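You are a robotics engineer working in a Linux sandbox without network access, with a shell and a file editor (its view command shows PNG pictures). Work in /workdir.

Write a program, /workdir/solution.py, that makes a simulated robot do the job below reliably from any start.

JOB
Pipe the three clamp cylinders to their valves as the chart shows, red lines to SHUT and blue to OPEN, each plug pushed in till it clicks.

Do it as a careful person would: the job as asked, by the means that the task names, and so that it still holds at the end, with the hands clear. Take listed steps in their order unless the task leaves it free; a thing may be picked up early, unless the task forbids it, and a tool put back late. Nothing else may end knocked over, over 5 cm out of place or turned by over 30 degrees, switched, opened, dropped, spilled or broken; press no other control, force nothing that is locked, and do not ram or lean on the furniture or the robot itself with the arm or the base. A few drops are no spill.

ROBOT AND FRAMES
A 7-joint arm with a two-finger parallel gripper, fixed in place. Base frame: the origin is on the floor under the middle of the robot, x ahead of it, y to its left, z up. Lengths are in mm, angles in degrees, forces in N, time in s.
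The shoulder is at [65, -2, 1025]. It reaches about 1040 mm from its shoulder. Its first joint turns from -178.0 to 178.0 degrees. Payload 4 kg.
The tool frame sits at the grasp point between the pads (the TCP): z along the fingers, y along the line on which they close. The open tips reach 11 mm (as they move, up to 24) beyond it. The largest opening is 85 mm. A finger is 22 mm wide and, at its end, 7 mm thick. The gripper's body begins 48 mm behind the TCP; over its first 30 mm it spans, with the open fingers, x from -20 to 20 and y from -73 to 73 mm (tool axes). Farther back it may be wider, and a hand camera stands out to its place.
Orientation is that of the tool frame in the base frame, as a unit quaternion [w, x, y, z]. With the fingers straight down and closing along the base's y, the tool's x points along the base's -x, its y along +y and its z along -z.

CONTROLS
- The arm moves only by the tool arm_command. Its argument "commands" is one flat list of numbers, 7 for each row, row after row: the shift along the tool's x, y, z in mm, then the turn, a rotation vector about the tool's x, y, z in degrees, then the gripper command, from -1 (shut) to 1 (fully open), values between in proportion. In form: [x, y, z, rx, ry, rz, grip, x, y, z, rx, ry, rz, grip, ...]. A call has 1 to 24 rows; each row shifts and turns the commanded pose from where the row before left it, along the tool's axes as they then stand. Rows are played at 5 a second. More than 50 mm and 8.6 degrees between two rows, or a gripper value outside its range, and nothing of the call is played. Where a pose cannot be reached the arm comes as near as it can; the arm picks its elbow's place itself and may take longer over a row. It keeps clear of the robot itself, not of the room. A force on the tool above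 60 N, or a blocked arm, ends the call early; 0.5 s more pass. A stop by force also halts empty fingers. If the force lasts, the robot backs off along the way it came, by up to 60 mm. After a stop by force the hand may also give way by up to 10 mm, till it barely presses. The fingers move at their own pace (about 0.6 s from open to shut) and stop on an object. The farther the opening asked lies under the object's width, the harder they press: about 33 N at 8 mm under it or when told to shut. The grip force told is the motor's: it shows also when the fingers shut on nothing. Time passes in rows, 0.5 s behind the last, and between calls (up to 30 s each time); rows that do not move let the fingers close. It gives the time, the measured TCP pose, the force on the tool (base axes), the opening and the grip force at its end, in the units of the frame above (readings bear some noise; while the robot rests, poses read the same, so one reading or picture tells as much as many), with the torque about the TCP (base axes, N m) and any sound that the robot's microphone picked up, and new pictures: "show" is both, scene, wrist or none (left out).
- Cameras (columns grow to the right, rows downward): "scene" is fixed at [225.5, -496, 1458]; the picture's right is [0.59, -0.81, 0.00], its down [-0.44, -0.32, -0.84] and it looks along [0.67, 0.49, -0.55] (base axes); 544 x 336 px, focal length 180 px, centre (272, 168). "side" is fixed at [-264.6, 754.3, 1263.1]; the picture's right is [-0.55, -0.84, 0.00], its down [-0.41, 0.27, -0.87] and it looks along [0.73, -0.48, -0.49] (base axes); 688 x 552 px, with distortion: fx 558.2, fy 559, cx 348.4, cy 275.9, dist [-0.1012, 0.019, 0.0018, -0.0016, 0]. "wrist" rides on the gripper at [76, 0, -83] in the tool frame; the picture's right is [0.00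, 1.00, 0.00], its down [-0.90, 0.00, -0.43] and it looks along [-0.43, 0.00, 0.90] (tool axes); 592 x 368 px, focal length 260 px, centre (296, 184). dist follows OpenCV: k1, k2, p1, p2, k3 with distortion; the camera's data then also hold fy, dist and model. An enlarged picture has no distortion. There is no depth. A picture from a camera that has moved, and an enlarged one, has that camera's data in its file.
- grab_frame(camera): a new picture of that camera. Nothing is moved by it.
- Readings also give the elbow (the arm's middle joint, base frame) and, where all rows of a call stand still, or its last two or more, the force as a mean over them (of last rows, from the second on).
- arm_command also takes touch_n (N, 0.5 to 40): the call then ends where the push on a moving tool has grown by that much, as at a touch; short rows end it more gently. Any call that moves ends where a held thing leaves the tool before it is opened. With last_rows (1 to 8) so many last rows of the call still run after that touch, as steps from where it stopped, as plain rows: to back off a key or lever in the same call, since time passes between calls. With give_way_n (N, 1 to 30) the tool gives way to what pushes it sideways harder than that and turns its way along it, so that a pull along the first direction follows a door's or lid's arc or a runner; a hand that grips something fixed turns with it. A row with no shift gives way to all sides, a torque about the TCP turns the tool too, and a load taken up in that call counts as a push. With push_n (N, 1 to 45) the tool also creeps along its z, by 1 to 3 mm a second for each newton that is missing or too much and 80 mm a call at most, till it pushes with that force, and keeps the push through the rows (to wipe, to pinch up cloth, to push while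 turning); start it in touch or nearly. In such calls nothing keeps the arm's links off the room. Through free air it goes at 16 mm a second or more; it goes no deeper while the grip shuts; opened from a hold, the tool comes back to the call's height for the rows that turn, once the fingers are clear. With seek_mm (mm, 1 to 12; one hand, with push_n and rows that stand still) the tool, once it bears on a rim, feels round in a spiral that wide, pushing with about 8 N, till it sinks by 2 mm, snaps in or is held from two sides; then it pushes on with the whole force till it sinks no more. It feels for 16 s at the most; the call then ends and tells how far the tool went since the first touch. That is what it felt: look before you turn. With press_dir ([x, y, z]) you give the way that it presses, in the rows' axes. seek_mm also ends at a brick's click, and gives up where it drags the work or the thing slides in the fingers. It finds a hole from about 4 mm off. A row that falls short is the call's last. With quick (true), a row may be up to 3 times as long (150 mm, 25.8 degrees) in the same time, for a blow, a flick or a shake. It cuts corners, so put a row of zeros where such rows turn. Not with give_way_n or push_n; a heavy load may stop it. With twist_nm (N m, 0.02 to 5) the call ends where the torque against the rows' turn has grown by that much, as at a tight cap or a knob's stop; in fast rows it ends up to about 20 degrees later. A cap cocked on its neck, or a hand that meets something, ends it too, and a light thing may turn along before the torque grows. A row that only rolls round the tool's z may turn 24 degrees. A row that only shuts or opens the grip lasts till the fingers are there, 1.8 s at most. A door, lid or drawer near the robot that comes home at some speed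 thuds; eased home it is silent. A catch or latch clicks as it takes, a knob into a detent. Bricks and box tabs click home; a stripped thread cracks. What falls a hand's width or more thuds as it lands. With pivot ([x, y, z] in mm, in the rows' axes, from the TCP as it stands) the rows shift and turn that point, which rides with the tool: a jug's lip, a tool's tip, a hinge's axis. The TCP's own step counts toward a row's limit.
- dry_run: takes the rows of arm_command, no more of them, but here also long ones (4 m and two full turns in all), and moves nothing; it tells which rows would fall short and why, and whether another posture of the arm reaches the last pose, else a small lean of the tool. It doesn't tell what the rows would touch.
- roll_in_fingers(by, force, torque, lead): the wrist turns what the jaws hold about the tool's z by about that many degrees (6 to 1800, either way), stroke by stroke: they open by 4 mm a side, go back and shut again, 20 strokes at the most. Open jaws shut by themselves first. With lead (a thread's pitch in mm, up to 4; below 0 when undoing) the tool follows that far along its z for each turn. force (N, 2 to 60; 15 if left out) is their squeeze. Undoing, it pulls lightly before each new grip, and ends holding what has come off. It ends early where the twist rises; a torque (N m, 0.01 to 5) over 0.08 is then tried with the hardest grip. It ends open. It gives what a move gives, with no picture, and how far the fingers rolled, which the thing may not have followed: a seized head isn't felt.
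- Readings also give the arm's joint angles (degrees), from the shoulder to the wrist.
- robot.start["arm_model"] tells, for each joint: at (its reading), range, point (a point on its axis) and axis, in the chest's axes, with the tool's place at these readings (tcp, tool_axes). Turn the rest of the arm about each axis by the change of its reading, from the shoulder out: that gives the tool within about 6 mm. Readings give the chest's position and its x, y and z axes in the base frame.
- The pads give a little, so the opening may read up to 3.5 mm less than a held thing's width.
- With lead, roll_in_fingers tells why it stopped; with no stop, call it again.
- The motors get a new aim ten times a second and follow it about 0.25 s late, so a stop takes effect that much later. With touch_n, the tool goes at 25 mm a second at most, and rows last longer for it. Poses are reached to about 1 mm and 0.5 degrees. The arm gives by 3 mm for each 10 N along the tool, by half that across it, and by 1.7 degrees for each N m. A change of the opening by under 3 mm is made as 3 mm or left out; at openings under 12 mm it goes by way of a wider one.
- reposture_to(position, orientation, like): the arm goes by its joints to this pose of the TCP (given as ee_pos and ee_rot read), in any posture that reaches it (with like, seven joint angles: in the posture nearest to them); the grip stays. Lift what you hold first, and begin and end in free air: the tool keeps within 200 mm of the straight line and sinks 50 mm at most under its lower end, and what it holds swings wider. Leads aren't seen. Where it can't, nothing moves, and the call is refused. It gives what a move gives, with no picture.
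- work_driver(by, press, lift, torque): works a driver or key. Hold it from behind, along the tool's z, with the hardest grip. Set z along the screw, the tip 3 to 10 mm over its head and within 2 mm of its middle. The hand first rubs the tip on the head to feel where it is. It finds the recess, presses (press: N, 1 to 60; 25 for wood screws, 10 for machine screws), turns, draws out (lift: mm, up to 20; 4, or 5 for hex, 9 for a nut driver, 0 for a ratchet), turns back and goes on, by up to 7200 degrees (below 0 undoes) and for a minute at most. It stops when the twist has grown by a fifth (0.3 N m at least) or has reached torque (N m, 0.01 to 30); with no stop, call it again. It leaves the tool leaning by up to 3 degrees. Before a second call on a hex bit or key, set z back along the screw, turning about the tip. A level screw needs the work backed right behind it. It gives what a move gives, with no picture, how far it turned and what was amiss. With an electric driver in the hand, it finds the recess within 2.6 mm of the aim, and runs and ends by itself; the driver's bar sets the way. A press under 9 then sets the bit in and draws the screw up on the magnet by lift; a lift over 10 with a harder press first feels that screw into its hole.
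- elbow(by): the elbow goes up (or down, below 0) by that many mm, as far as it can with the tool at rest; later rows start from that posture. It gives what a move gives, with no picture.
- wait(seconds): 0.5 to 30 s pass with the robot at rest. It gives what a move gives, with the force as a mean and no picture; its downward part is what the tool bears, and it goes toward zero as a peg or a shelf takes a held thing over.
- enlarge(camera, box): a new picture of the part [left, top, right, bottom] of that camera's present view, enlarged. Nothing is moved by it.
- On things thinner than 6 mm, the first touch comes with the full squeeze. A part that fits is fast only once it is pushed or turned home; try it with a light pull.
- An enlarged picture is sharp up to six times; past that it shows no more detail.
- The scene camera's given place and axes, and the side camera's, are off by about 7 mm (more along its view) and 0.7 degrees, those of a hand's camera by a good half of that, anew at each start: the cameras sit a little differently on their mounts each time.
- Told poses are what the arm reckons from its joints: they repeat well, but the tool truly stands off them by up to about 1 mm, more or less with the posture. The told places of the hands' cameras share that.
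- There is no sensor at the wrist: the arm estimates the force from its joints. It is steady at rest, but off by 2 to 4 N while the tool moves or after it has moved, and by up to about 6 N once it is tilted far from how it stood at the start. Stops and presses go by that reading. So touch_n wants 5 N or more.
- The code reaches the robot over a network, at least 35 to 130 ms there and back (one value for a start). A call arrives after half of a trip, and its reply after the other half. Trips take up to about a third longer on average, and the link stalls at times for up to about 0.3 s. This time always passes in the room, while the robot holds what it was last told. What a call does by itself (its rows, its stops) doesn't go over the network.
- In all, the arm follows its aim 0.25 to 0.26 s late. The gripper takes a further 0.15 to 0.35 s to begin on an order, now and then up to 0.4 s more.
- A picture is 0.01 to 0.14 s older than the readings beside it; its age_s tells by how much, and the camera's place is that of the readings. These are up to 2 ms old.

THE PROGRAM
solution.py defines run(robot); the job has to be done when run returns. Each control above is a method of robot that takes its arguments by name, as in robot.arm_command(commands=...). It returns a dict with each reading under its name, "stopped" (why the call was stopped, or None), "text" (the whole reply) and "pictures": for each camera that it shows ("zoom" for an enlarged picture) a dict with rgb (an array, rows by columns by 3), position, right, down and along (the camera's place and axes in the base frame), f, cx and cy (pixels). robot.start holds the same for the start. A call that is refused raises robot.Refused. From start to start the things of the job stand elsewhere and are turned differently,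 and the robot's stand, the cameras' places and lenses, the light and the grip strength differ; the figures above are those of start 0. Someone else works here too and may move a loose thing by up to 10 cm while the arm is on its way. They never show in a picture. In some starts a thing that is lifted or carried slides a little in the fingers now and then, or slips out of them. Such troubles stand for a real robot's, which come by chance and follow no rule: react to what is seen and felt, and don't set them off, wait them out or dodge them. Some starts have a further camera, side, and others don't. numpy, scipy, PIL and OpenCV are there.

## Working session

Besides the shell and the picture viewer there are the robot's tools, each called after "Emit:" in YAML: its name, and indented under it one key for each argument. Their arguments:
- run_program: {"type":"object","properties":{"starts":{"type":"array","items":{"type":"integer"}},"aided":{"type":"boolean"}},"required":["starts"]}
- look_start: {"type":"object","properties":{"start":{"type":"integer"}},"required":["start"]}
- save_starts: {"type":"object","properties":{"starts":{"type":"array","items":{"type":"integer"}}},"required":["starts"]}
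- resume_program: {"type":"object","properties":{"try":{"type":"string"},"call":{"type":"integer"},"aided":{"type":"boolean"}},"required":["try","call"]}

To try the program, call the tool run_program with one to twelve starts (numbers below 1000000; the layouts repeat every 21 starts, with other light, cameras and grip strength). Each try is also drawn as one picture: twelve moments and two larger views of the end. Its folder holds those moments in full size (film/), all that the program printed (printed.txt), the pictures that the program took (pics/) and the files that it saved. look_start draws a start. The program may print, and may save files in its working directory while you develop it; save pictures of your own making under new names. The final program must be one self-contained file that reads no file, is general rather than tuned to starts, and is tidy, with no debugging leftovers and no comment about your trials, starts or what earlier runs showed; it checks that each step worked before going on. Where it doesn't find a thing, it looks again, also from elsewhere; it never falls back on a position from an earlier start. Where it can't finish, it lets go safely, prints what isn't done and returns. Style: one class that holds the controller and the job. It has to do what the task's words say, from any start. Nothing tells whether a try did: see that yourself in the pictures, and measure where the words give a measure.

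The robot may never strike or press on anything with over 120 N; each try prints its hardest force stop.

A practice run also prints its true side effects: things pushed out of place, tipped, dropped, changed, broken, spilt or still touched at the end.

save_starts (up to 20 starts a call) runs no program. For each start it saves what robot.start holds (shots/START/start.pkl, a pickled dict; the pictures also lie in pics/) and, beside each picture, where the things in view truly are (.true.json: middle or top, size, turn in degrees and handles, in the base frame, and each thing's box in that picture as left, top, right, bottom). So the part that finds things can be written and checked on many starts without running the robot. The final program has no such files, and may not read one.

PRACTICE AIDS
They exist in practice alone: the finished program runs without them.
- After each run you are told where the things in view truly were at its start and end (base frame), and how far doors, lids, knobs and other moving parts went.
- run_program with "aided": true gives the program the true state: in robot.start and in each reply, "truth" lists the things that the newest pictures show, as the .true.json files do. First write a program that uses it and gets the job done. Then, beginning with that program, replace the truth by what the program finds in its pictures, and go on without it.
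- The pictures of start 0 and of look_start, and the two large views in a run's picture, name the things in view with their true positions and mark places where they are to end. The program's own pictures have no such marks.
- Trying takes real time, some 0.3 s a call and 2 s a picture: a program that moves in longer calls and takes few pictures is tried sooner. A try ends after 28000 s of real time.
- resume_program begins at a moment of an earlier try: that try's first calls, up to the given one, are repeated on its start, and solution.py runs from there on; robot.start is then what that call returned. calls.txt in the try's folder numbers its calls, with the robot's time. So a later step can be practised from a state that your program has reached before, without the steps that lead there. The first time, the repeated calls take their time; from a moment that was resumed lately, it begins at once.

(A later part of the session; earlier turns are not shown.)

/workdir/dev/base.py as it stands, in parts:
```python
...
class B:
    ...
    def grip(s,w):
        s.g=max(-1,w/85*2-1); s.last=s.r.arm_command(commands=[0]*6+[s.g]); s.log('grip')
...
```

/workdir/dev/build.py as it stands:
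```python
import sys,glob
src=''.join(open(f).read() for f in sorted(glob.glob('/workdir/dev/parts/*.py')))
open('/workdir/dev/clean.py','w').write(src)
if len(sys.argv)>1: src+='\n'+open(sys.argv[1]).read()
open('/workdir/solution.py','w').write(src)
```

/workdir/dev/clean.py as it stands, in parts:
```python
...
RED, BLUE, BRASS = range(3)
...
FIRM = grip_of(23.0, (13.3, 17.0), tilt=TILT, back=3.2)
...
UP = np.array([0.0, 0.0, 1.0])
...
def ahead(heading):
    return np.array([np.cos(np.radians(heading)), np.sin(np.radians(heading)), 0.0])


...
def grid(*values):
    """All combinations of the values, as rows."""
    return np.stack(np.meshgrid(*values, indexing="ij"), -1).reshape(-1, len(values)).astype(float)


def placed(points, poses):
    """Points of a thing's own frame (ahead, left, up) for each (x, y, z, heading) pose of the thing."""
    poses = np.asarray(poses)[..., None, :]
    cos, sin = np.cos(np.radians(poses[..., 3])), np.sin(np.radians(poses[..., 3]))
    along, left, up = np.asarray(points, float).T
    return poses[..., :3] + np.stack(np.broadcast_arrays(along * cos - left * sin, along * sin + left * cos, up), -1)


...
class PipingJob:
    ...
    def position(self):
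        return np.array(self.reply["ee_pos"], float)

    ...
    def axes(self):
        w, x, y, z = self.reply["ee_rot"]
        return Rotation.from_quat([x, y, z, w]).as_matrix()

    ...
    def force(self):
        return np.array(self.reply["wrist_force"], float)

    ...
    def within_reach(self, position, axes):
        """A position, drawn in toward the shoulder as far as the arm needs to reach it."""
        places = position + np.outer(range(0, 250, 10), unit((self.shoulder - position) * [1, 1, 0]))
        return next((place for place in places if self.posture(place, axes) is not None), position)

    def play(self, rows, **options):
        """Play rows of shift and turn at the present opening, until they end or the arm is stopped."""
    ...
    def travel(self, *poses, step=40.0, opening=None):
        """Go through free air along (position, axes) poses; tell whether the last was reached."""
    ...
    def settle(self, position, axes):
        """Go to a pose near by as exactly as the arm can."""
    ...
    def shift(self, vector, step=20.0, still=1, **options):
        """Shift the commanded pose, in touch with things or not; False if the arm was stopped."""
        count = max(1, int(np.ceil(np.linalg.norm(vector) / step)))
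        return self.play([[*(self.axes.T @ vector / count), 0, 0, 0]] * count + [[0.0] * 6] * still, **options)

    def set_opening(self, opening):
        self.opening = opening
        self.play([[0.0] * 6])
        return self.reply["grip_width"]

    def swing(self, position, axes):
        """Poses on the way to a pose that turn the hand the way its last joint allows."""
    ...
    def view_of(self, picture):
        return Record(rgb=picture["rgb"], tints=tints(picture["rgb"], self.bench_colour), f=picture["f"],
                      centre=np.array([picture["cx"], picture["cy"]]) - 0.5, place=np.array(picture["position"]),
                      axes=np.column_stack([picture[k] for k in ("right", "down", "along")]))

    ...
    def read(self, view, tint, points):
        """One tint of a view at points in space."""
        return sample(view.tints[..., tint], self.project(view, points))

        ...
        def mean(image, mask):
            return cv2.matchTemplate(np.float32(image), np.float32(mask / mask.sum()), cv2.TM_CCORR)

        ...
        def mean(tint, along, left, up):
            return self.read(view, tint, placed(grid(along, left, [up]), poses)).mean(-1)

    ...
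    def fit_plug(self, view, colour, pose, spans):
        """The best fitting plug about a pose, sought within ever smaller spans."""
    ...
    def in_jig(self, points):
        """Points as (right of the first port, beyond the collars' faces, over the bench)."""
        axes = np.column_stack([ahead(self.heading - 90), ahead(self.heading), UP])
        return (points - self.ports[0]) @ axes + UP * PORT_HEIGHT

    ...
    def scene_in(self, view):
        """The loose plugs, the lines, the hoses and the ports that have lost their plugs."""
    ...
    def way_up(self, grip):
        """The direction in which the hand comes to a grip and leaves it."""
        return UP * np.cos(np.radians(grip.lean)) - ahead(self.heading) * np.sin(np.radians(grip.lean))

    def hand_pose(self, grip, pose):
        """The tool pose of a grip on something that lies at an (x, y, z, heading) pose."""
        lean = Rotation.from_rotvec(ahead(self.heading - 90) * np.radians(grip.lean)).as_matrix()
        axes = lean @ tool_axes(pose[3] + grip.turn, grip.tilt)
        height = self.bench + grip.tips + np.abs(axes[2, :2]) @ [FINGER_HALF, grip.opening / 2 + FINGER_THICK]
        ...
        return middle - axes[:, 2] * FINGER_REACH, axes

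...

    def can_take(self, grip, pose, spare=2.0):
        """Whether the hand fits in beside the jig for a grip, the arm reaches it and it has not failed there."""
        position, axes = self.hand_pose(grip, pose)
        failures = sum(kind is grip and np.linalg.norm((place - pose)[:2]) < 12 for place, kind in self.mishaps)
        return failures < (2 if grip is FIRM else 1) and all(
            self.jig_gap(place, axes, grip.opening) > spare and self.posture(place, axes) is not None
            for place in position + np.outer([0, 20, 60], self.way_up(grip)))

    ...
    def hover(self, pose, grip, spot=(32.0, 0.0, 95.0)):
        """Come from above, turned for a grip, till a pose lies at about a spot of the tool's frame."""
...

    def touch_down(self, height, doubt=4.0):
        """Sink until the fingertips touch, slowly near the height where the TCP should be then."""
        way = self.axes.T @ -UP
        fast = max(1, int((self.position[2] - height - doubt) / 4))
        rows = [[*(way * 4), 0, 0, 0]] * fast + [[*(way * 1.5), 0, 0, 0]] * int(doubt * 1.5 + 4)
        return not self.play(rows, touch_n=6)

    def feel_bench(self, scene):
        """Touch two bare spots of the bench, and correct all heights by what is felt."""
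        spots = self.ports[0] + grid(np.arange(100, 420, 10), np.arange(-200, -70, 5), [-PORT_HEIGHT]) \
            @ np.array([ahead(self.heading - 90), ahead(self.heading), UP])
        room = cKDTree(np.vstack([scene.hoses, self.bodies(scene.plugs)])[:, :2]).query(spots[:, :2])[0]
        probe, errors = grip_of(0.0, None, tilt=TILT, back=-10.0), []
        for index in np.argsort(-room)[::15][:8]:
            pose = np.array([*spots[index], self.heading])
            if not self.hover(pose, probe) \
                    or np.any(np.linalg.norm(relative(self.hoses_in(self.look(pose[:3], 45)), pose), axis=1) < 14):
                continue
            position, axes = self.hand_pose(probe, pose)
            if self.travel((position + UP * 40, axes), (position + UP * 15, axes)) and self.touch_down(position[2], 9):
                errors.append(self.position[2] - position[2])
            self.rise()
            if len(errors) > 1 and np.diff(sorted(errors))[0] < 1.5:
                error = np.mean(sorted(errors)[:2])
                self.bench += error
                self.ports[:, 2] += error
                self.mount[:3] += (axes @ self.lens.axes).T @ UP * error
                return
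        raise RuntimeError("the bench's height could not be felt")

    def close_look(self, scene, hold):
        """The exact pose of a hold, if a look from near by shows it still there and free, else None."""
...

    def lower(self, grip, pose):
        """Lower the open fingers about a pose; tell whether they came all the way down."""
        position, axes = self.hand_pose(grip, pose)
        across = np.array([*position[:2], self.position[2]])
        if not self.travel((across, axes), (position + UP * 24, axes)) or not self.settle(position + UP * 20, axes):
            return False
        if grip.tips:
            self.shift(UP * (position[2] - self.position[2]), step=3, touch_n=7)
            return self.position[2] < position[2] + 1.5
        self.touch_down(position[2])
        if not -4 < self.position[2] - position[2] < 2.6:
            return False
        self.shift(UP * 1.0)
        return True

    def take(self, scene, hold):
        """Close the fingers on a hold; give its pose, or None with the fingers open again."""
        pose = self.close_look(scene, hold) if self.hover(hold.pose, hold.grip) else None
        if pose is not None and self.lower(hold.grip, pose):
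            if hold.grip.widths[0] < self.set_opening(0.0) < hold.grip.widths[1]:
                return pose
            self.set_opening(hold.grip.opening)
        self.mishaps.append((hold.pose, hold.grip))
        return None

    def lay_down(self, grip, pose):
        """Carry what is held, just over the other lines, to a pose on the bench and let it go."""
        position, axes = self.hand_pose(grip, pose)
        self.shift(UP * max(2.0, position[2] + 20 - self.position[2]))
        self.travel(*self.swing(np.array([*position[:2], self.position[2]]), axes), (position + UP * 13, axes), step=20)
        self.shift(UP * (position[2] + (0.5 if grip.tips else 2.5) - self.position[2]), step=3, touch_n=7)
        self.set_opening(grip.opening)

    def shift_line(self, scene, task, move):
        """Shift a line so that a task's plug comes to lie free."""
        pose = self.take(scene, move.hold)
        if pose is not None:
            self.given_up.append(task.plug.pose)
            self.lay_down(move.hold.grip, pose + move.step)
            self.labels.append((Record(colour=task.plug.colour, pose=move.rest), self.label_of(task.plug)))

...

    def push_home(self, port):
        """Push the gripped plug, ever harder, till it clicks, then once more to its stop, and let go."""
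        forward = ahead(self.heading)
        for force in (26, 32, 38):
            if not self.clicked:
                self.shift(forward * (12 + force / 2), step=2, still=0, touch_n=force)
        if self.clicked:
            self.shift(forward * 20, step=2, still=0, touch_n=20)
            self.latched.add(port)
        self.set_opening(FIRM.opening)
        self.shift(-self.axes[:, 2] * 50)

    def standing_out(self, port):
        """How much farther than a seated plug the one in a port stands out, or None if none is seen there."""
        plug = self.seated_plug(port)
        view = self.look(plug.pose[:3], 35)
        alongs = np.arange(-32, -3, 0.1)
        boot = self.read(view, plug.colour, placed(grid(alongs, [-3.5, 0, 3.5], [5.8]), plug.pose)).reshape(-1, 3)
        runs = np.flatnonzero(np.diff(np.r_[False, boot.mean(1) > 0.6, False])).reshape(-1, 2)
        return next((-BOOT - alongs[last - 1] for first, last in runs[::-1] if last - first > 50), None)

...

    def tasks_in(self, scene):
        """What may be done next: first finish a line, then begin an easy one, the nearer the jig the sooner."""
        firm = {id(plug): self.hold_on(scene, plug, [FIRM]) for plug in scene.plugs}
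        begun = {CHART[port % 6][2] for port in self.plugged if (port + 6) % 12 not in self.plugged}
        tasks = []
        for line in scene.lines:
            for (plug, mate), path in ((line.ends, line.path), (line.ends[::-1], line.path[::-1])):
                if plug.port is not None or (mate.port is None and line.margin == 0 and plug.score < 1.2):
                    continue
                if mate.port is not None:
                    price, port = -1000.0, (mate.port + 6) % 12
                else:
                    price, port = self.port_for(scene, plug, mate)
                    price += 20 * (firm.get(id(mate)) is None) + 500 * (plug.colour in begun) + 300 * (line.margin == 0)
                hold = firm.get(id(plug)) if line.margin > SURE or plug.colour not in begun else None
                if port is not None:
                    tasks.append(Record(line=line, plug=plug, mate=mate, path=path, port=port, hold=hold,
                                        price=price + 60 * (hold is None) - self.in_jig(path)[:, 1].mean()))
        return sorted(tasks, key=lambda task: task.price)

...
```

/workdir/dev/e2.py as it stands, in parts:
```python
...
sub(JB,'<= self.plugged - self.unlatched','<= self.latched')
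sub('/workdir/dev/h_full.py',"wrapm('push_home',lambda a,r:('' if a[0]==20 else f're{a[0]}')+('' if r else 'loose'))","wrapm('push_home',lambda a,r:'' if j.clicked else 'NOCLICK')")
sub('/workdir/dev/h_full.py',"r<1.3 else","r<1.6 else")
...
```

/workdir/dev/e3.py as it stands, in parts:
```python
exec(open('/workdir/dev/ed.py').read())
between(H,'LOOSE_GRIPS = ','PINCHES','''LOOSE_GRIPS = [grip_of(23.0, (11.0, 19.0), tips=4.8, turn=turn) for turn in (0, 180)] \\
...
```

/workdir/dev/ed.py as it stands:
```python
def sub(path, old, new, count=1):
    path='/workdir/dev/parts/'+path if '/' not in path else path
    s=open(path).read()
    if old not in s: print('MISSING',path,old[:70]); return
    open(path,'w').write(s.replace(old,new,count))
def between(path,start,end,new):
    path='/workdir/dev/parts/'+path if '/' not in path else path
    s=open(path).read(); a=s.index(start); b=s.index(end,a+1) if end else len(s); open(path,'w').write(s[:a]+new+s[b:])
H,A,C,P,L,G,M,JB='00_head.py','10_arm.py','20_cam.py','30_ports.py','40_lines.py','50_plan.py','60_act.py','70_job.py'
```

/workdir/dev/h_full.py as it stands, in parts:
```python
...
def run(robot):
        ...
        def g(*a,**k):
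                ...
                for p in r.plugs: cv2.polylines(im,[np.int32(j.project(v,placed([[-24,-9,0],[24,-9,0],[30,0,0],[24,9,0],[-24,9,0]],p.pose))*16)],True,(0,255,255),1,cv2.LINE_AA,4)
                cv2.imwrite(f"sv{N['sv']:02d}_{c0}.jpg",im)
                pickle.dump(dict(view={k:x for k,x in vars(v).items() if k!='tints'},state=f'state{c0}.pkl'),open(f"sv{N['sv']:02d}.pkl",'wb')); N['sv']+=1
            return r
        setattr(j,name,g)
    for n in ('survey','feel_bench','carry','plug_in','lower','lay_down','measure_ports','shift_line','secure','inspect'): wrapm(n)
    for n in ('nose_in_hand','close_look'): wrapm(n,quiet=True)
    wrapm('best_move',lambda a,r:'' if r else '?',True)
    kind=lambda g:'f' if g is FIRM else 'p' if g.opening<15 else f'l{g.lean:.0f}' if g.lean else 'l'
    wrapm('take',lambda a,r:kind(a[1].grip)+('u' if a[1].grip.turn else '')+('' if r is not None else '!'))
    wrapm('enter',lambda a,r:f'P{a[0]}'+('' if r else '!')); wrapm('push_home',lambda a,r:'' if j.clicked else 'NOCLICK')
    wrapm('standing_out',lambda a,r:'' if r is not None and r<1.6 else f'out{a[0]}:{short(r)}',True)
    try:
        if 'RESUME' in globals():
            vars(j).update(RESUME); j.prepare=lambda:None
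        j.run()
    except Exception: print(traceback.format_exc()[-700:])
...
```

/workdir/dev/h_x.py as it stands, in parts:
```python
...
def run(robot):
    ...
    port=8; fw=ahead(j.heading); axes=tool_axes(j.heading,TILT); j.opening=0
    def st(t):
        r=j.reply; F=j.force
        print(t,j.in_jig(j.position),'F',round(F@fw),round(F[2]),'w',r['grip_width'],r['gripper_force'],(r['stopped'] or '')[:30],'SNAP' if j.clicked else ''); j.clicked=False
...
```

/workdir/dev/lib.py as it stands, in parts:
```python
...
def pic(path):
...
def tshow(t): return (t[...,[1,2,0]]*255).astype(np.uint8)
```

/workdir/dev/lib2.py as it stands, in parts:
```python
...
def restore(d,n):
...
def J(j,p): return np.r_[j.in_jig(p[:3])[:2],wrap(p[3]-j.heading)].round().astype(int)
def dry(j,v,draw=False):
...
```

Emit:
resume_program:
  try: "017_start7"
  call: 57
  aided: true

```text
start 7: the program ran to its end; ended at 131 s after 38 calls; force stops 0; side effects: none; picture: runs/019_start7/film.png
truly, at the start (base frame, mm): red air line middle [432.0, 187.0, 743.0]; red air plug middle [232.0, 390.0, 747.0], turned 45.0 degrees; red air plug middle [632.0, -16.0, 747.0], turned 45.0 degrees; red air line middle [474.0, 266.0, 743.0]; red air plug middle [285.0, 479.0, 747.0], turned 42.0 degrees; red air plug middle [664.0, 54.0, 747.0], turned 42.0 degrees; red air line middle [528.0, 319.0, 744.0]; red air plug middle [337.0, 527.0, 747.0], turned 41.0 degrees; red air plug middle [711.0, 103.0, 747.0], turned 52.0 degrees; blue air line middle [536.0, 136.0, 743.0]; blue air plug middle [334.0, 336.0, 747.0], turned 45.0 degrees; blue air plug middle [739.0, -64.0, 747.0], turned 45.0 degrees; blue air line middle [653.0, 190.0, 743.0]; blue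 air plug middle [424.0, 354.0, 747.0], turned 47.0 degrees; blue air plug middle [884.0, 25.0, 747.0], turned 55.0 degrees; blue air line middle [630.0, 281.0, 743.0]
truly, at the end (base frame, mm): red air line middle [432.0, 187.0, 743.0]; red air plug middle [232.0, 390.0, 747.0], turned 45.0 degrees; red air plug middle [632.0, -16.0, 747.0], turned 45.0 degrees; red air line middle [474.0, 266.0, 743.0]; red air plug middle [285.0, 479.0, 747.0], turned 42.0 degrees; red air plug middle [664.0, 54.0, 747.0], turned 42.0 degrees; red air line middle [504.0, 287.0, 749.0]; red air plug middle [348.0, 515.0, 747.0], turned 32.0 degrees; red air plug middle [710.0, 205.0, 779.0], turned 139.0 degrees; blue air line middle [536.0, 136.0, 743.0]; blue air plug middle [334.0, 336.0, 747.0], turned 45.0 degrees; blue air plug middle [739.0, -64.0, 747.0], turned 45.0 degrees; blue air line middle [653.0, 190.0, 743.0]; blue air plug middle [424.0, 355.0, 747.0], turned 45.0 degrees; blue air plug middle [884.0, 25.0, 747.0], turned 55.0 degrees; blue air line middle [630.0, 281.0, 743.0]
start [391.5 -21.1  60.1] F 0 -1 w 16.0 28.0 stopped in row 11: the force o 
   truth [391.8 -14.5  39.9] 90 135.0
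open [391.4 -21.2  60. ] F 0 -1 w 22.8 0.0  
   truth [391.8 -14.5  39.9] 90 136.0
back 16 [392.  -35.7  57.1] F -1 0 w 16.0 28.2  
   truth [391.8 -14.5  39.9] 90 136.0
back 22 [391.8 -41.3  56.8] F -3 0 w 12.8 27.4  
   truth [391.8 -14.5  39.9] 90 136.0
back 28 [391.7 -47.2  57.3] F -1 -2 w 13.2 27.5  
   truth [391.8 -14.5  39.9] 91 136.0
back 36 [391.4 -55.3  56.6] F -2 -2 w 2.8 27.8  
   truth [391.8 -14.5  39.9] 91 136.0
push [392.6 -55.1  55.7] F -8 0 w 2.8 23.8  
push [392.6 -54.8  55.3] F -13 0 w 2.8 23.9  
push [393.1 -54.5  54.5] F -17 2 w 2.8 24.6  
push [393.4 -53.8  53.8] F -21 2 w 2.8 23.8  
push [393.7 -53.6  53.5] F -24 2 w 3.2 23.9  
push [393.7 -53.5  53.2] F -29 4 w 3.2 24.1  
push [393.8 -53.2  53. ] F -30 4 w 3.2 25.0  
push [393.7 -53.   52.9] F -30 4 w 3.2 24.5  
push [393.7 -52.8  52.8] F -31 5 w 3.2 24.6  
   truth [391.8 -14.5  37.9] 96 146.0
   truth [391.8 -14.5  38.9] 92 139.0
```

```bash
cd /workdir; python3 - <<'EOF'
s=open('dev/h_x.py').read()
s=s[:s.index("    def st(t):")]+'''    B=np.column_stack([ahead(j.heading-90),fw,UP]); p0,a0,q0=j.position,j.axes,np.array(j.reply['joint angles'])
    def st(t):
        r=j.reply
        print(t,(j.position-p0)@B,'rot',np.degrees(Rotation.from_matrix(j.axes@a0.T).as_rotvec())@B,'F',j.force@B,'M',np.array(r['moment'])@B*10,'dq',np.array(r['joint angles'])-q0,(r['stopped'] or '')[:30],'SNAP' if j.clicked else ''); j.clicked=False
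    def tr():
        T=[t for t in robot.grab_frame(camera='wrist')['truth'] if 'plug' in t['name']]
        t=min(T,key=lambda t:np.linalg.norm(t['centre']-j.position)); print('   truth',j.in_jig(np.array(t['centre'])),t['tilt'],t['yaw'])
    print(j.reply['stopped'],np.degrees(Rotation.from_matrix(j.axes@axes.T).as_rotvec())@B,q0)
    st('start')
    for k in range(7):
        j.shift(fw*3,step=1.5,still=2); st('push')
    tr()
    j.shift(-fw*21,step=3,still=2); st('back')
'''
open('dev/h_x.py','w').write(s)
EOF
python3 dev/build.py dev/h_x.py
```

```text
(no output)
```

Emit:
resume_program:
  try: "017_start7"
  call: 57
  aided: true

```text
start 7: the program ran to its end; ended at 108 s after 10 calls; force stops 0; side effects: al red3 b is still touched; picture: runs/020_start7/film.png
truly, at the start (base frame, mm): red air line middle [432.0, 187.0, 743.0]; red air plug middle [232.0, 390.0, 747.0], turned 45.0 degrees; red air plug middle [632.0, -16.0, 747.0], turned 45.0 degrees; red air line middle [474.0, 266.0, 743.0]; red air plug middle [285.0, 479.0, 747.0], turned 42.0 degrees; red air plug middle [664.0, 54.0, 747.0], turned 42.0 degrees; red air line middle [528.0, 319.0, 744.0]; red air plug middle [337.0, 527.0, 747.0], turned 41.0 degrees; red air plug middle [711.0, 103.0, 747.0], turned 52.0 degrees; blue air line middle [536.0, 136.0, 743.0]; blue air plug middle [334.0, 336.0, 747.0], turned 45.0 degrees; blue air plug middle [739.0, -64.0, 747.0], turned 45.0 degrees; blue air line middle [653.0, 190.0, 743.0]; blue air plug middle [424.0, 354.0, 747.0], turned 47.0 degrees; blue air plug middle [884.0, 25.0, 747.0], turned 55.0 degrees; blue air line middle [630.0, 281.0, 743.0]
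truly, at the end (base frame, mm): red air line middle [432.0, 187.0, 743.0]; red air plug middle [232.0, 390.0, 747.0], turned 45.0 degrees; red air plug middle [632.0, -16.0, 747.0], turned 45.0 degrees; red air line middle [475.0, 266.0, 743.0]; red air plug middle [285.0, 479.0, 747.0], turned 42.0 degrees; red air plug middle [664.0, 54.0, 747.0], turned 42.0 degrees; red air line middle [501.0, 287.0, 750.0]; red air plug middle [348.0, 515.0, 747.0], turned 33.0 degrees; red air plug middle [707.0, 202.0, 779.0], turned 139.0 degrees; blue air line middle [536.0, 136.0, 743.0]; blue air plug middle [334.0, 336.0, 747.0], turned 45.0 degrees; blue air plug middle [739.0, -64.0, 747.0], turned 45.0 degrees; blue air line middle [653.0, 190.0, 743.0]; blue air plug middle [424.0, 355.0, 747.0], turned 45.0 degrees; blue air plug middle [884.0, 25.0, 747.0], turned 55.0 degrees; blue air line middle [630.0, 281.0, 743.0]
stopped in row 10: the force on the tool changed by as much as was asked; the commanded pose now lies on the row's line, as far along as the tool got [-0.3  0.1  0.1] [  4.7  56.2 -19.   67.8  11.3  45.1  24.3]
start [0. 0. 0.] rot [0. 0. 0.] F [ 0.6 -0.9 -1.4] M [2.1 0.8 0.5] dq [0. 0. 0. 0. 0. 0. 0.] stopped in row 10: the force o 
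push [0.  0.1 0.1] rot [-0.2  0.1  0.1] F [-0.6 -5.9  0.5] M [1.7 0.6 0.6] dq [ 0.   0.2  0.1 -0.4  0.   0.6  0. ]  
push [0.1 0.4 0.2] rot [-0.5  0.2  0.1] F [ -1.8 -11.7   2. ] M [1.4 1.7 0.9] dq [ 0.2  0.4  0.1 -1.   0.   1.3  0. ]  
push [ 0.4  1.5 -0.4] rot [-0.9  0.1 -0. ] F [ -0.9 -14.1   2.6] M [0.8 2.5 1.8] dq [ 0.5  0.7  0.3 -1.8  0.   2.  -0.1]  
push [ 0.4  2.9 -1.1] rot [-1.3  0.3  0.1] F [ -2.8 -19.    4.4] M [0.8 2.1 1.9] dq [ 0.8  1.1  0.4 -2.6  0.   2.8 -0.2]  
push [ 0.2  5.9 -2. ] rot [-1.4  0.3 -0. ] F [ -2.  -17.5   2.1] M [0.4 1.6 2.9] dq [ 1.1  1.5  0.5 -3.4  0.   3.2 -0.3]  
push [ 0.4  6.9 -2.4] rot [-1.6  0.3  0.1] F [ -2.1 -22.3   2. ] M [1.4 2.8 1.4] dq [ 1.3  1.8  0.6 -4.2  0.   3.9 -0.4]  
push [ 0.4  7.1 -2.5] rot [-1.9  0.4 -0. ] F [ -4.1 -27.    3.2] M [0.6 2.2 2.1] dq [ 1.5  2.   0.7 -4.8  0.   4.6 -0.4]  
   truth [391.8 -13.   38.9] 92 139.0
back [ 0.1  1.8 -2.5] rot [ 0.2 -0.1 -0. ] F [ 1.8  1.3 -7.2] M [2.2 1.3 0.7] dq [ 0.2  0.2  0.2  0.1  0.  -0.4 -0.2]
```

```bash
cd /workdir; python3 - <<'EOF'
s=open('dev/h_x.py').read()
s=s[:s.index("    print(j.reply['stopped']")]+'''    def push(d,**k):
        n=int(round(d/1.5)); row=[*(j.axes.T@(fw+0.25*UP)*1.5),*(j.axes.T@ahead(j.heading-90)*0.12*1.5)]
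        j.play([row]*n+([] if k else [[0]*6]*2),**k)
    st('start')
    for k in range(7):
        push(3); st('push'); tr()
'''
open('dev/h_x.py','w').write(s)
EOF
python3 dev/build.py dev/h_x.py
```

```text
(no output)
```

Emit:
resume_program:
  try: "017_start7"
  call: 57
  aided: true

```text
start 7: the program ran to its end; ended at 106 s after 15 calls; force stops 0; side effects: al red3 b is still touched; picture: runs/021_start7/film.png
truly, at the start (base frame, mm): red air line middle [432.0, 187.0, 743.0]; red air plug middle [232.0, 390.0, 747.0], turned 45.0 degrees; red air plug middle [632.0, -16.0, 747.0], turned 45.0 degrees; red air line middle [474.0, 266.0, 743.0]; red air plug middle [285.0, 479.0, 747.0], turned 42.0 degrees; red air plug middle [664.0, 54.0, 747.0], turned 42.0 degrees; red air line middle [528.0, 319.0, 744.0]; red air plug middle [337.0, 527.0, 747.0], turned 41.0 degrees; red air plug middle [711.0, 103.0, 747.0], turned 52.0 degrees; blue air line middle [536.0, 136.0, 743.0]; blue air plug middle [334.0, 336.0, 747.0], turned 45.0 degrees; blue air plug middle [739.0, -64.0, 747.0], turned 45.0 degrees; blue air line middle [653.0, 190.0, 743.0]; blue air plug middle [424.0, 354.0, 747.0], turned 47.0 degrees; blue air plug middle [884.0, 25.0, 747.0], turned 55.0 degrees; blue air line middle [630.0, 281.0, 743.0]
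truly, at the end (base frame, mm): red air line middle [432.0, 187.0, 743.0]; red air plug middle [232.0, 390.0, 747.0], turned 45.0 degrees; red air plug middle [632.0, -16.0, 747.0], turned 45.0 degrees; red air line middle [475.0, 266.0, 743.0]; red air plug middle [285.0, 479.0, 747.0], turned 42.0 degrees; red air plug middle [664.0, 54.0, 747.0], turned 42.0 degrees; red air line middle [504.0, 289.0, 751.0]; red air plug middle [348.0, 515.0, 747.0], turned 32.0 degrees; red air plug middle [714.0, 209.0, 780.0], turned 136.0 degrees; blue air line middle [536.0, 136.0, 743.0]; blue air plug middle [334.0, 336.0, 747.0], turned 45.0 degrees; blue air plug middle [739.0, -64.0, 747.0], turned 45.0 degrees; blue air line middle [653.0, 190.0, 743.0]; blue air plug middle [424.0, 355.0, 747.0], turned 45.0 degrees; blue air plug middle [884.0, 25.0, 747.0], turned 55.0 degrees; blue air line middle [630.0, 281.0, 743.0]
start [0. 0. 0.] rot [0. 0. 0.] F [ 0.6 -0.9 -1.4] M [2.1 0.8 0.5] dq [0. 0. 0. 0. 0. 0. 0.] stopped in row 10: the force o 
push [-0.1  0.1  0. ] rot [-0.  -0.4  0.1] F [-1.3 -5.5 -0.8] M [0.6 0.3 0.7] dq [ 0.1 -0.1  0.2  0.2  0.1 -0.2 -0.2]  
   truth [391.8 -14.5  39.9] 90 136.0
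push [0.  0.1 0.1] rot [-0.  -0.1  0.1] F [ -1.  -11.   -0.7] M [1.1 3.4 1.4] dq [ 0.1  0.   0.1  0.   0.1  0.1 -0.1]  
   truth [391.8 -14.5  39.9] 90 136.0
push [ 0.3  1.  -0.2] rot [0.3 0.1 0.2] F [ -1.8 -14.4   1.1] M [0.4 2.1 2.1] dq [-0.2  0.1 -0.1  0.  -0.1 -0.1  0.2]  
   truth [391.8 -14.5  39.9] 91 136.0
push [ 0.2  5.  -0.2] rot [ 0.6 -0.1  0. ] F [ -0.8 -11.9  -3. ] M [ 0.8 -0.   1.9] dq [ 0.1  0.4  0.  -0.5 -0.1 -0.3  0. ]  SNAP
   truth [391.8 -10.2  39.9] 91 137.0
push [ 0.3  5.1 -0.1] rot [0.4 0.2 0. ] F [ -1.7 -14.7  -2.6] M [-0.1  0.1  2.7] dq [ 0.   0.5 -0.1 -0.7 -0.2  0.   0. ]  
   truth [391.8 -10.2  39.9] 91 137.0
push [ 0.2  5.9 -0.4] rot [ 0.6  0.2 -0.1] F [ -3.1 -18.7  -1.2] M [-0.6 -0.2  1.2] dq [ 0.1  0.5 -0.1 -0.9 -0.2  0.1  0. ]  
   truth [391.8  -8.8  39.9] 90 136.0
push [ 0.3  5.8 -0.4] rot [ 0.5  0.4 -0.1] F [ -3.7 -25.2  -1. ] M [0.1 0.4 1.1] dq [ 0.   0.6 -0.3 -1.  -0.3  0.1  0.1]  
   truth [391.8  -8.8  39.9] 90 136.0
```

```bash
cd /workdir; cat > dev/e4.py <<'EOF'
exec(open('/workdir/dev/ed.py').read())
between(M,'    def push_home','    def standing_out','''    def press(self, force):
        """Push the gripped plug on, up to a force.  The rows rise and tilt by as much as the wrist gives."""
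        row = np.r_[self.axes.T @ (2.0 * ahead(self.heading) + 0.48 * UP), self.axes.T @ ahead(self.heading - 90) * 0.2]
        count = int(5 + force / 3)
        if self.play([row] * count, touch_n=force):
            self.play([-row] * (count - 3))

    def push_home(self, port):
        """Push the gripped plug till it clicks, then once more to its stop, and let go."""
        for force in (24, 28):
            if not self.clicked:
                self.press(force)
        if self.clicked:
            self.press(20)
            self.latched.add(port)
        self.set_opening(FIRM.opening)
        self.shift(-self.axes[:, 2] * 50)

''')
between(M,'    def touch_down','    def feel_bench','''    def touch_down(self, height, up=UP, doubt=4.0):
        """Sink until the fingertips touch, slowly near the height where the TCP should be then."""
        way = self.axes.T @ -up
        fast = max(1, int((self.position[2] - height - doubt) / up[2] / 4))
        rows = [[*(way * 4), 0, 0, 0]] * fast + [[*(way * 1.5), 0, 0, 0]] * int(doubt * 1.5 + 4)
        return not self.play(rows, touch_n=6)

''')
sub(M,'self.touch_down(position[2], 9)','self.touch_down(position[2], UP, 9)')
between(M,'    def lower','    def shift_line','''    def lower(self, grip, pose):
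        """Lower the open fingers about a pose; tell whether they came all the way down."""
        (position, axes), up = self.hand_pose(grip, pose), self.way_up(grip)
        high = self.within_reach(position + up * max(60.0, (self.position[2] - position[2]) / up[2]), axes)
        if not self.travel((high, axes), (position + up * 55, axes), (position + up * 24, axes)) \\
                or not self.settle(position + up * 20, axes):
            return False
        if grip.tips:
            self.shift(UP * (position[2] - self.position[2]), step=3, touch_n=7)
            return self.position[2] < position[2] + 1.5
        self.touch_down(position[2], up)
        if not -4 < self.position[2] - position[2] < 2.6:
            return False
        self.shift(up * (1.0 - grip.lean / 15))
        return True

    def let_go(self, grip):
        self.set_opening(grip.opening)
        self.shift(self.way_up(grip) * 45)

    def take(self, scene, hold):
        """Close the fingers on a hold; give its pose, or None with the fingers open again."""
        pose = self.close_look(scene, hold) if self.hover(hold.pose, hold.grip) else None
        if pose is not None:
            if self.lower(hold.grip, pose) and hold.grip.widths[0] < self.set_opening(0.0) < hold.grip.widths[1]:
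                return pose
            self.let_go(hold.grip)
        self.mishaps.append((hold.pose, hold.grip))
        return None

    def lay_down(self, grip, pose):
        """Carry what is held, just over the other lines, to a pose on the bench and let it go."""
        (position, axes), up = self.hand_pose(grip, pose), self.way_up(grip)
        self.shift(up * max(2.0, position[2] + (12 if grip.lean else 20) - self.position[2]))
        over = np.array([*position[:2], max(self.position[2], position[2] + 20)])
        self.travel(*self.swing(over, axes), (position + UP * 13, axes), step=20)
        self.shift(UP * (position[2] + (0.5 if grip.tips else 2.5) - self.position[2]), step=3, touch_n=7)
        self.let_go(grip)

''')
sub(G,'def can_take(self, grip, pose, spare=2.0)','def can_take(self, grip, pose, spare=1.0)')
sub(JB,'''                if port is not None:
                    tasks.append(Record(line=line, plug=plug, mate=mate, path=path, port=port, hold=hold,
                                        price=price + 60 * (hold is None) - self.in_jig(path)[:, 1].mean()))''',
'''                price += 60 * (hold is None) - 150 * self.under_ports(plug) - self.in_jig(path)[:, 1].mean()
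                if port is not None:
                    tasks.append(Record(line=line, plug=plug, mate=mate, path=path, port=port, hold=hold, price=price))''')
sub(JB,'''    def tasks_in''','''    def under_ports(self, plug):
        """Whether a plug lies so near the ports that plugs in them would shut it in."""
        right, forward, _ = self.in_jig(plug.pose[:3])
        return forward > -55 and -50 < right < self.in_jig(self.ports[11])[0] + 50

    def tasks_in''')
sub('/workdir/dev/h_full.py',"f'l{g.lean:.0f}' if g.lean else 'l'","f'l{g.lean:.0f}/{g.tilt:.0f}' if g.lean or g.tilt else 'l'")
EOF
python3 dev/e4.py; cat > dev/t21.py <<'EOF'
exec(open('dev/lib2.py').read())
for d,n in (('runs/017_start7',1),('runs/017_start2',1),('runs/017_start2',33),('runs/017_start7',70),('runs/017_start3',1),('runs/017_start4',1)):
    j,v=restore(d,n); j.given_up=[]; print(d,n,dry(j,v)[0])
EOF
python3 dev/t21.py
```

```text
runs/017_start7 1 12 [] m40 ['MOVE [ -5 -18  91] by plug l21 t0 rest [-41 -91  97] w22'] 1.7 0.5
runs/017_start2 1 12 [] m37 ['MOVE [ 47 -21  91] by plug l21 t180 rest [ -26 -105  100] w9'] 1.7 1.0
runs/017_start2 33 1 [] m0 ['MOVE [618 -12 -89] by plug l14 t0 rest [620 -70 -97] w28'] 0.3 0.5
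runs/017_start7 70 2 [] m146 [] 0.5 1.2
runs/017_start3 1 12 [] m26 ['MOVE [ 49 -28  91] by plug l14 t0 rest [ 58 -89  94] w20'] 1.8 0.7
runs/017_start4 1 12 [] m31 ['MOVE [  0 -27  89] by plug l14 t0 rest [-78 -54 107] w19'] 1.8 0.7
```

```bash
cd /workdir; grep -A14 -m2 "> take  g(t[0-9]* l0 u[0-9]* o14)" runs/017_start7/log.txt | cut -c1-170 | sed 's/stops so far.*//'; grep -B1 -A6 "> take  g(t[0-9]* l0 u[0-9]* o14)" runs/017_start7/log.txt | tail -9 | cut -c1-170| sed 's/stops so far.*//'; grep -B1 -A8 "> take  g(t[0-9]* l0 u[0-9]* o14)" runs/017_start2/log.txt | cut -c1-170;  grep -A5 -m2 "> take  FIRM@\[  84" runs/017_start7/log.txt | cut -c1-170; ls runs/017_start7/pics/0[34]*.png
```

```text
  > take  g(t8 l0 u0 o14)@[ 192 -110  105] (#125)
   #126 19  [236.5 -99.   91. ] F [ 0. -2.  1.] w 13.6 t 225 J -35 23 64 108  
   < close_look  g(t8 l0 u0 o14)@[ 192 -110  105] [ 192 -110  105]
   > lower g(t8 l0 u0 o14) [ 192 -110  105] (#127)
    #128 5  [ 195.8 -109.6   48.6] F [ 1. -3. -2.] w 13.6 t 226 J -34 24 55 103  
    #129 2  [ 194.8 -108.9   45.5] F [ 2. -2.  0.] w 13.6 t 227 J -34 24 54 103  
    #130 2  [ 195.7 -108.4   44.7] F [ 2. -1.  1.] w 13.6 t 228 J -34 24 55 103  
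    #131 2  [ 195.7 -109.1   45.1] F [ 5. -2. -1.] w 13.6 t 229 J -34 24 55 103  
    #132 14 6 [ 195.1 -109.5   25.5] F [ 1. -2.  0.] w 13.6 t 232 J -33 25 53 103 row 9: F 
    #133 2  [ 195.  -109.6   26.5] F [ 1. -2. -1.] w 13.6 t 232 J -33 25 53 103  
   < lower True
   #134 1  [ 195.  -109.6   26.6] F [ 1. -2. -0.] w 2.4 t 234 J -33 25 53 103  
  < take [ 192 -110  105]
  > lay_down g(t8 l0 u0 o14) [235 -70  85] (#134)
   #135 2  [ 195.6 -109.7   44.8] F [ 3. -4. -2.] w 2.4 t 234 J -34 24 55 103  
--
  > take  g(t8 l0 u0 o14)@[   8 -103   34] (#477)
   #478 13  [  33.  -139.8   91.9] F [ 3. -1. -1.] w 14.4 t 808 J 14 -20 37 49  
   < close_look  g(t8 l0 u0 o14)@[   8 -103   34] None
 #480 5  [  32.9 -140.   169.8] F [ 2. -2.  0.] w 14.4 t 810 J 16 -16 49 44  
 > survey 0 (#480)
  #481 7  [ 245.2 -196.   353.3] F [ 2. -3. -0.] w 85.2 t 812 J 31 -14 70 34  
 < survey 
 sv 25 emptied []
   line B[12 -2 -3]s1.25 B[ 546  -26 -115]s0.00 m0 L530
 < best_move  task B[12 -2 -3]s1.25->1 m0 22.0 None
 < best_move  task B[12 -2 -3]s1.25->1 m0 0.0 None
 > survey 1 (#483)
  #484 4  [ 329.9 -221.8  397.8] F [ 1. -2. -3.] w 85.2 t 814 J 37 -19 80 48  
 < survey 
 sv 26 emptied []
--
 > shift_line  task B[ 15  -2 -10]s1.21->1 m0 move g(t8 l0 u0 o14)@[ -6 -82  27] to [ -58 -110   47] rest [-63 -24  -8] w26 (#615)
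  > take  g(t8 l0 u0 o14)@[ -6 -82  27] (#615)
   #616 13  [  13.1 -121.8   92.5] F [ 1. -2.  1.] w 14.0 t 944 J 4 -9 36 28  
   < close_look  g(t8 l0 u0 o14)@[ -6 -82  27] None
 #618 5  [  13.  -121.3  169.6] F [ 0. -1. -0.] w 14.4 t 945 J 4 -7 48 26  
 > survey 0 (#618)
  #619 10  [ 245.4 -195.4  354.1] F [ 2. -2. -1.] w 85.2 t 948 J 16 -11 69 31  
 < survey 
 > shift_line  task B[618 -11 -89]s1.35->11 m0 move g(t8 l0 u0 o14)@[500 -79 -18] to [ 538 -182  -38] rest [602 -28 -21] w23 (#383)
  > take  g(t8 l0 u0 o14)@[500 -79 -18] (#383)
   #384 13  [ 484.8 -121.2   92.4] F [-1. -1. -3.] w 13.9 t 646 J -1 -5 56 38  stops so far: 3
   < close_look  g(t8 l0 u0 o14)@[500 -79 -18] None
 #386 5  [ 485.4 -121.   170.5] F [-2. -0. -0.] w 13.9 t 648 J -1 -4 66 37  stops so far: 3
 > survey 0 (#386)
  #387 10  [ 243.7 -197.5  351.7] F [ 0. -1. -2.] w 85.2 t 650 J -10 -10 70 49  stops so far: 3
 < survey 
 sv 25 emptied []
   line B[619 -11 -88]s1.41 B[ 47 -18  90]s0.00 m0 L530
  > take  FIRM@[  84 -111   93] (#33)
   #34 19  [ 139.6 -109.    90.5] F [ 3. -3. -1.] w 23.2 t 57 J -22 2 55 104  
    #35 truth [  84.2 -111.3    6.9] 47.0 90 in tool [31.9  0.4 95.1]
   < close_look  FIRM@[  84 -111   93] None
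 #36 5  [ 140.2 -109.3  170.3] F [ 1. -2. -0.] w 23.2 t 58 J -24 1 66 102  
 > survey 0 (#36)
--
  > take  FIRM@[  84 -111   93] (#39)
   #40 19  [ 139.3 -109.3   90.2] F [ 2. -3. -0.] w 23.6 t 68 J -22 2 55 104  
    #41 truth [  84.2 -111.3    6.9] 47.0 90 in tool [31.9  0.9 94.7]
   < close_look  FIRM@[  84 -111   93] None
 #42 5  [ 139.6 -109.3  170.3] F [ 1. -3. -1.] w 23.6 t 70 J -22 0 66 103  
 > survey 0 (#42)
runs/017_start7/pics/034_zoom.png
runs/017_start7/pics/040_zoom.png
runs/017_start7/pics/041_zoom.png
runs/017_start7/pics/044_zoom.png
runs/017_start7/pics/048_zoom.png
runs/017_start7/pics/049_zoom.png
```

```bash
cd /workdir; cat > dev/t25.py <<'EOF'
exec(open('dev/lib2.py').read())
j,v=restore('runs/017_start7',1); sc=j.scene_in(v)
p=min(sc.plugs,key=lambda p:np.abs(J(j,p.pose)-[84,-111,93]).sum())
w=j.view_of(pic('runs/017_start7/pics/040_zoom.png')) ; 
for f in ('040','041','044','048'):
    w=j.view_of(pic(f'runs/017_start7/pics/{f}_zoom.png')); print(f,j.in_jig(w.place))
w=j.view_of(pic('runs/017_start7/pics/044_zoom.png'))
seen=j.fit_plug(w,BLUE,p.pose,(6,3,1.2,.5)); print(seen.score,J(j,seen.pose))
print(j.read(w,BLUE,placed(grid(np.arange(-6,11),[0],[7.5]),seen.pose)).round(2))
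cv2.imwrite('dev/v.png',np.hstack([w.rgb[:,:,::-1],tshow(w.tints)]))
EOF
python3 dev/t25.py
```

```text
040 [ 245.9 -144.3  455.7]
041 [ 245.9 -144.3  455.7]
044 [  88.2 -111.2  193.1]
048 [ 246.2 -143.8  455.1]
1.9940257 [  85 -111   92]
[0. 0. 0. 0. 0. 0. 0. 0. 0. 0. 0. 0. 0. 0. 0. 0. 0.]
```

View /workdir/dev/v.png

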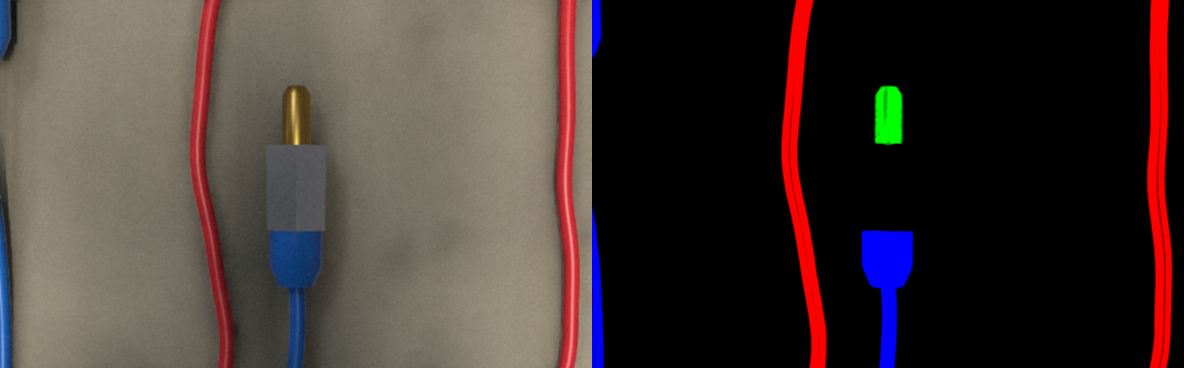

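```bash
cd /workdir; cat > dev/e5.py <<'EOF'
exec(open('/workdir/dev/ed.py').read())
sub(JB,'''price += 60 * (hold is None) - 150 * self.under_ports(plug) - self.in_jig(path)[:, 1].mean()''','''price += 60 * (hold is None) - 150 * self.under_ports(plug) - 60 * self.under_ports(mate) \\
                    - self.in_jig(path)[:, 1].mean()''')
EOF
python3 dev/e5.py; python3 dev/build.py dev/h_full.py
```

```text
(no output)
```

Emit:
run_program:
  starts: [7,2,6,8]
  aided: true

```text
start 7: the program ran to its end; ended at 684 s after 437 calls; force stops 0; side effects: none; picture: runs/022_start7/film.png
truly, at the start (base frame, mm): red air line middle [432.0, 187.0, 743.0]; red air plug middle [232.0, 390.0, 747.0], turned 45.0 degrees; red air plug middle [632.0, -16.0, 747.0], turned 45.0 degrees; red air line middle [474.0, 266.0, 743.0]; red air plug middle [285.0, 479.0, 747.0], turned 42.0 degrees; red air plug middle [664.0, 54.0, 747.0], turned 42.0 degrees; red air line middle [528.0, 319.0, 744.0]; red air plug middle [337.0, 527.0, 747.0], turned 41.0 degrees; red air plug middle [711.0, 103.0, 747.0], turned 52.0 degrees; blue air line middle [536.0, 136.0, 743.0]; blue air plug middle [334.0, 336.0, 747.0], turned 45.0 degrees; blue air plug middle [739.0, -64.0, 747.0], turned 45.0 degrees; blue air line middle [653.0, 190.0, 743.0]; blue air plug middle [424.0, 354.0, 747.0], turned 47.0 degrees; blue air plug middle [884.0, 25.0, 747.0], turned 55.0 degrees; blue air line middle [630.0, 281.0, 743.0]
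truly, at the end (base frame, mm): red air line middle [510.0, 230.0, 757.0]; red air plug middle [487.0, 435.0, 780.0], turned -43.0 degrees; red air plug middle [713.0, 208.0, 780.0], turned 137.0 degrees; red air line middle [566.0, 200.0, 756.0]; red air plug middle [538.0, 384.0, 780.0], turned -45.0 degrees; red air plug middle [784.0, 138.0, 780.0], turned 136.0 degrees; red air line middle [486.0, 274.0, 757.0]; red air plug middle [436.0, 486.0, 780.0], turned -45.0 degrees; red air plug middle [643.0, 279.0, 780.0], turned 136.0 degrees; blue air line middle [481.0, 258.0, 757.0]; blue air plug middle [462.0, 460.0, 780.0], turned -45.0 degrees; blue air plug middle [668.0, 254.0, 780.0], turned 135.0 degrees; blue air line middle [607.0, 145.0, 754.0]; blue air plug middle [564.0, 358.0, 780.0], turned -45.0 degrees; blue air plug middle [810.0, 112.0, 780.0], turned 137.0 degrees; blue air line middle [537.0, 204.0, 756.0]
l21/0 <the held thing left the> ? l l27/0 f! f! f P9 f P3 f P0 f P6 f P4 f P10 l14/20 f P11 p f P5 f P7 f P1 f <the held thing left the> f P8 f P2

start 2: the program ran to its end; ended at 639 s after 386 calls; force stops 0; side effects: none; picture: runs/022_start2/film.png
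truly, at the start (base frame, mm): red air line middle [387.0, 109.0, 743.0]; red air plug middle [206.0, 328.0, 747.0], turned 38.0 degrees; red air plug middle [565.0, -107.0, 747.0], turned 52.0 degrees; red air line middle [474.0, 92.0, 744.0]; red air plug middle [274.0, 288.0, 747.0], turned 48.0 degrees; red air plug middle [685.0, -90.0, 747.0], turned 34.0 degrees; red air line middle [541.0, 150.0, 743.0]; red air plug middle [337.0, 349.0, 747.0], turned 46.0 degrees; red air plug middle [744.0, -50.0, 747.0], turned 46.0 degrees; blue air line middle [444.0, 54.0, 744.0]; blue air plug middle [232.0, 242.0, 747.0], turned 47.0 degrees; blue air plug middle [648.0, -143.0, 747.0], turned 43.0 degrees; blue air line middle [546.0, 35.0, 743.0]; blue air plug middle [365.0, 249.0, 747.0], turned 44.0 degrees; blue air plug middle [727.0, -179.0, 747.0], turned 42.0 degrees; blue air line middle [667.0, 106.0, 743.0]
truly, at the end (base frame, mm): red air line middle [585.0, 26.0, 759.0]; red air plug middle [538.0, 243.0, 780.0], turned -45.0 degrees; red air plug middle [784.0, -4.0, 780.0], turned 135.0 degrees; red air line middle [462.0, 142.0, 756.0]; red air plug middle [436.0, 344.0, 780.0], turned 56.0 degrees; red air plug middle [643.0, 138.0, 780.0], turned 135.0 degrees; red air line middle [503.0, 102.0, 756.0]; red air plug middle [487.0, 293.0, 780.0], turned -45.0 degrees; red air plug middle [713.0, 67.0, 780.0], turned 136.0 degrees; blue air line middle [595.0, 15.0, 758.0]; blue air plug middle [564.0, 217.0, 780.0], turned -45.0 degrees; blue air plug middle [810.0, -29.0, 780.0], turned 137.0 degrees; blue air line middle [490.0, 116.0, 754.0]; blue air plug middle [462.0, 319.0, 780.0], turned -45.0 degrees; blue air plug middle [668.0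, 112.0, 780.0], turned 135.0 degrees; blue air line middle [526.0, 85.0, 757.0]
l21/0u <the held thing left the> l27/0 f P9 l f P3 f P8 f P2 f P1 f P7 f P0 f P6 f P4 f P10 f P5 f P11

start 6: the program ran to its end; ended at 826 s after 516 calls; force stops 0; side effects: none; picture: runs/022_start6/film.png
truly, at the start (base frame, mm): red air line middle [393.0, 175.0, 743.0]; red air plug middle [197.0, 382.0, 747.0], turned 43.0 degrees; red air plug middle [589.0, -32.0, 747.0], turned 43.0 degrees; red air line middle [420.0, 292.0, 743.0]; red air plug middle [250.0, 514.0, 747.0], turned 36.0 degrees; red air plug middle [581.0, 62.0, 747.0], turned 40.0 degrees; red air line middle [514.0, 288.0, 744.0]; red air plug middle [301.0, 476.0, 747.0], turned 49.0 degrees; red air plug middle [727.0, 102.0, 747.0], turned 42.0 degrees; blue air line middle [498.0, 116.0, 743.0]; blue air plug middle [297.0, 318.0, 747.0], turned 45.0 degrees; blue air plug middle [699.0, -85.0, 747.0], turned 45.0 degrees; blue air line middle [553.0, 177.0, 744.0]; blue air plug middle [338.0, 355.0, 747.0], turned 54.0 degrees; blue air plug middle [752.0, -22.0, 747.0], turned 47.0 degrees; blue air line middle [572.0, 252.0, 743.0]
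truly, at the end (base frame, mm): red air line middle [410.0, 254.0, 758.0]; red air plug middle [401.0, 450.0, 780.0], turned -43.0 degrees; red air plug middle [607.0, 244.0, 780.0], turned 135.0 degrees; red air line middle [529.0, 175.0, 756.0]; red air plug middle [503.0, 349.0, 780.0], turned -45.0 degrees; red air plug middle [749.0, 103.0, 780.0], turned -104.0 degrees; red air line middle [481.0, 203.0, 755.0]; red air plug middle [452.0, 400.0, 780.0], turned -45.0 degrees; red air plug middle [678.0, 173.0, 780.0], turned 135.0 degrees; blue air line middle [566.0, 114.0, 757.0]; blue air plug middle [528.0, 323.0, 780.0], turned -40.0 degrees; blue air plug middle [774.0, 77.0, 780.0], turned 136.0 degrees; blue air line middle [513.0, 171.0, 755.0]; blue air plug middle [477.0, 374.0, 780.0], turned -45.0 degrees; blue air plug middle [703.0, 148.0, 780.0], turned 134.0 degrees; blue air line middle [461.0, 222.0, 756.0]
l21/0 ? ? f P1 ? ? l p l <the held thing left the> l14/0 f P7 l21/0 l14/0 f P8 l14/0 f P2 f P4 f! f! l f P10 f P3 f P9 f P11 l f P5 f P0 f P6

start 8: the program ran to its end; ended at 1689 s after 1105 calls; force stops 0; side effects: none; picture: runs/022_start8/film.png
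truly, at the start (base frame, mm): red air line middle [363.0, 170.0, 743.0]; red air plug middle [168.0, 378.0, 747.0], turned 43.0 degrees; red air plug middle [558.0, -38.0, 747.0], turned 43.0 degrees; red air line middle [380.0, 292.0, 743.0]; red air plug middle [190.0, 504.0, 747.0], turned 42.0 degrees; red air plug middle [570.0, 80.0, 747.0], turned 42.0 degrees; red air line middle [472.0, 383.0, 743.0]; red air plug middle [287.0, 599.0, 747.0], turned 37.0 degrees; red air plug middle [661.0, 169.0, 747.0], turned 41.0 degrees; blue air line middle [463.0, 146.0, 743.0]; blue air plug middle [253.0, 339.0, 747.0], turned 47.0 degrees; blue air plug middle [673.0, -47.0, 747.0], turned 47.0 degrees; blue air line middle [554.0, 173.0, 743.0]; blue air plug middle [346.0, 368.0, 747.0], turned 47.0 degrees; blue air plug middle [762.0, -22.0, 747.0], turned 47.0 degrees; blue air line middle [513.0, 263.0, 743.0]
truly, at the end (base frame, mm): red air line middle [458.0, 196.0, 760.0]; red air plug middle [467.0, 384.0, 780.0], turned -44.0 degrees; red air plug middle [643.0, 209.0, 780.0], turned 135.0 degrees; red air line middle [389.0, 258.0, 753.0]; red air plug middle [416.0, 435.0, 780.0], turned -44.0 degrees; red air plug middle [553.0, 155.0, 747.0], turned 132.0 degrees; red air line middle [376.0, 300.0, 757.0]; red air plug middle [366.0, 486.0, 780.0], turned -44.0 degrees; red air plug middle [572.0, 279.0, 780.0], turned -107.0 degrees; blue air line middle [532.0, 147.0, 758.0]; blue air plug middle [493.0, 358.0, 780.0], turned -45.0 degrees; blue air plug middle [739.0, 112.0, 780.0], turned 135.0 degrees; blue air line middle [483.0, 263.0, 758.0]; blue air plug middle [391.0, 460.0, 780.0], turned 136.0 degrees; blue air plug middle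 [597.0, 254.0, 780.0], turned 136.0 degrees; blue air line middle [458.0, 218.0, 757.0]
Stopped: too many tries failed.
Not done: 3A to clamp 3 SHUT.
l21/0 f <the held thing left the> f P3 f P9 f P6 l14/0! l14/0u! l21/0 f P0 f P7 l l f P1 f <the held thing left the> f P2 p p out6:None lu lu l l l l l l l ? ? f P11 l l l l l l f P6 l l f P5 ? f P4 f <the held thing left the> f P10 p ? ? ? ? p ? ? ? ? ? ? p out10:None p! p! ? l p! pu! p! ? f P8 p! p out8:None lu f P10 NOCLICK out10:1.8 out10:2.9 out10:2.9 out10:2.5 out10:3.3 out10:3.1 ? ? ? ? p f P8 out10:None p! pu!
```

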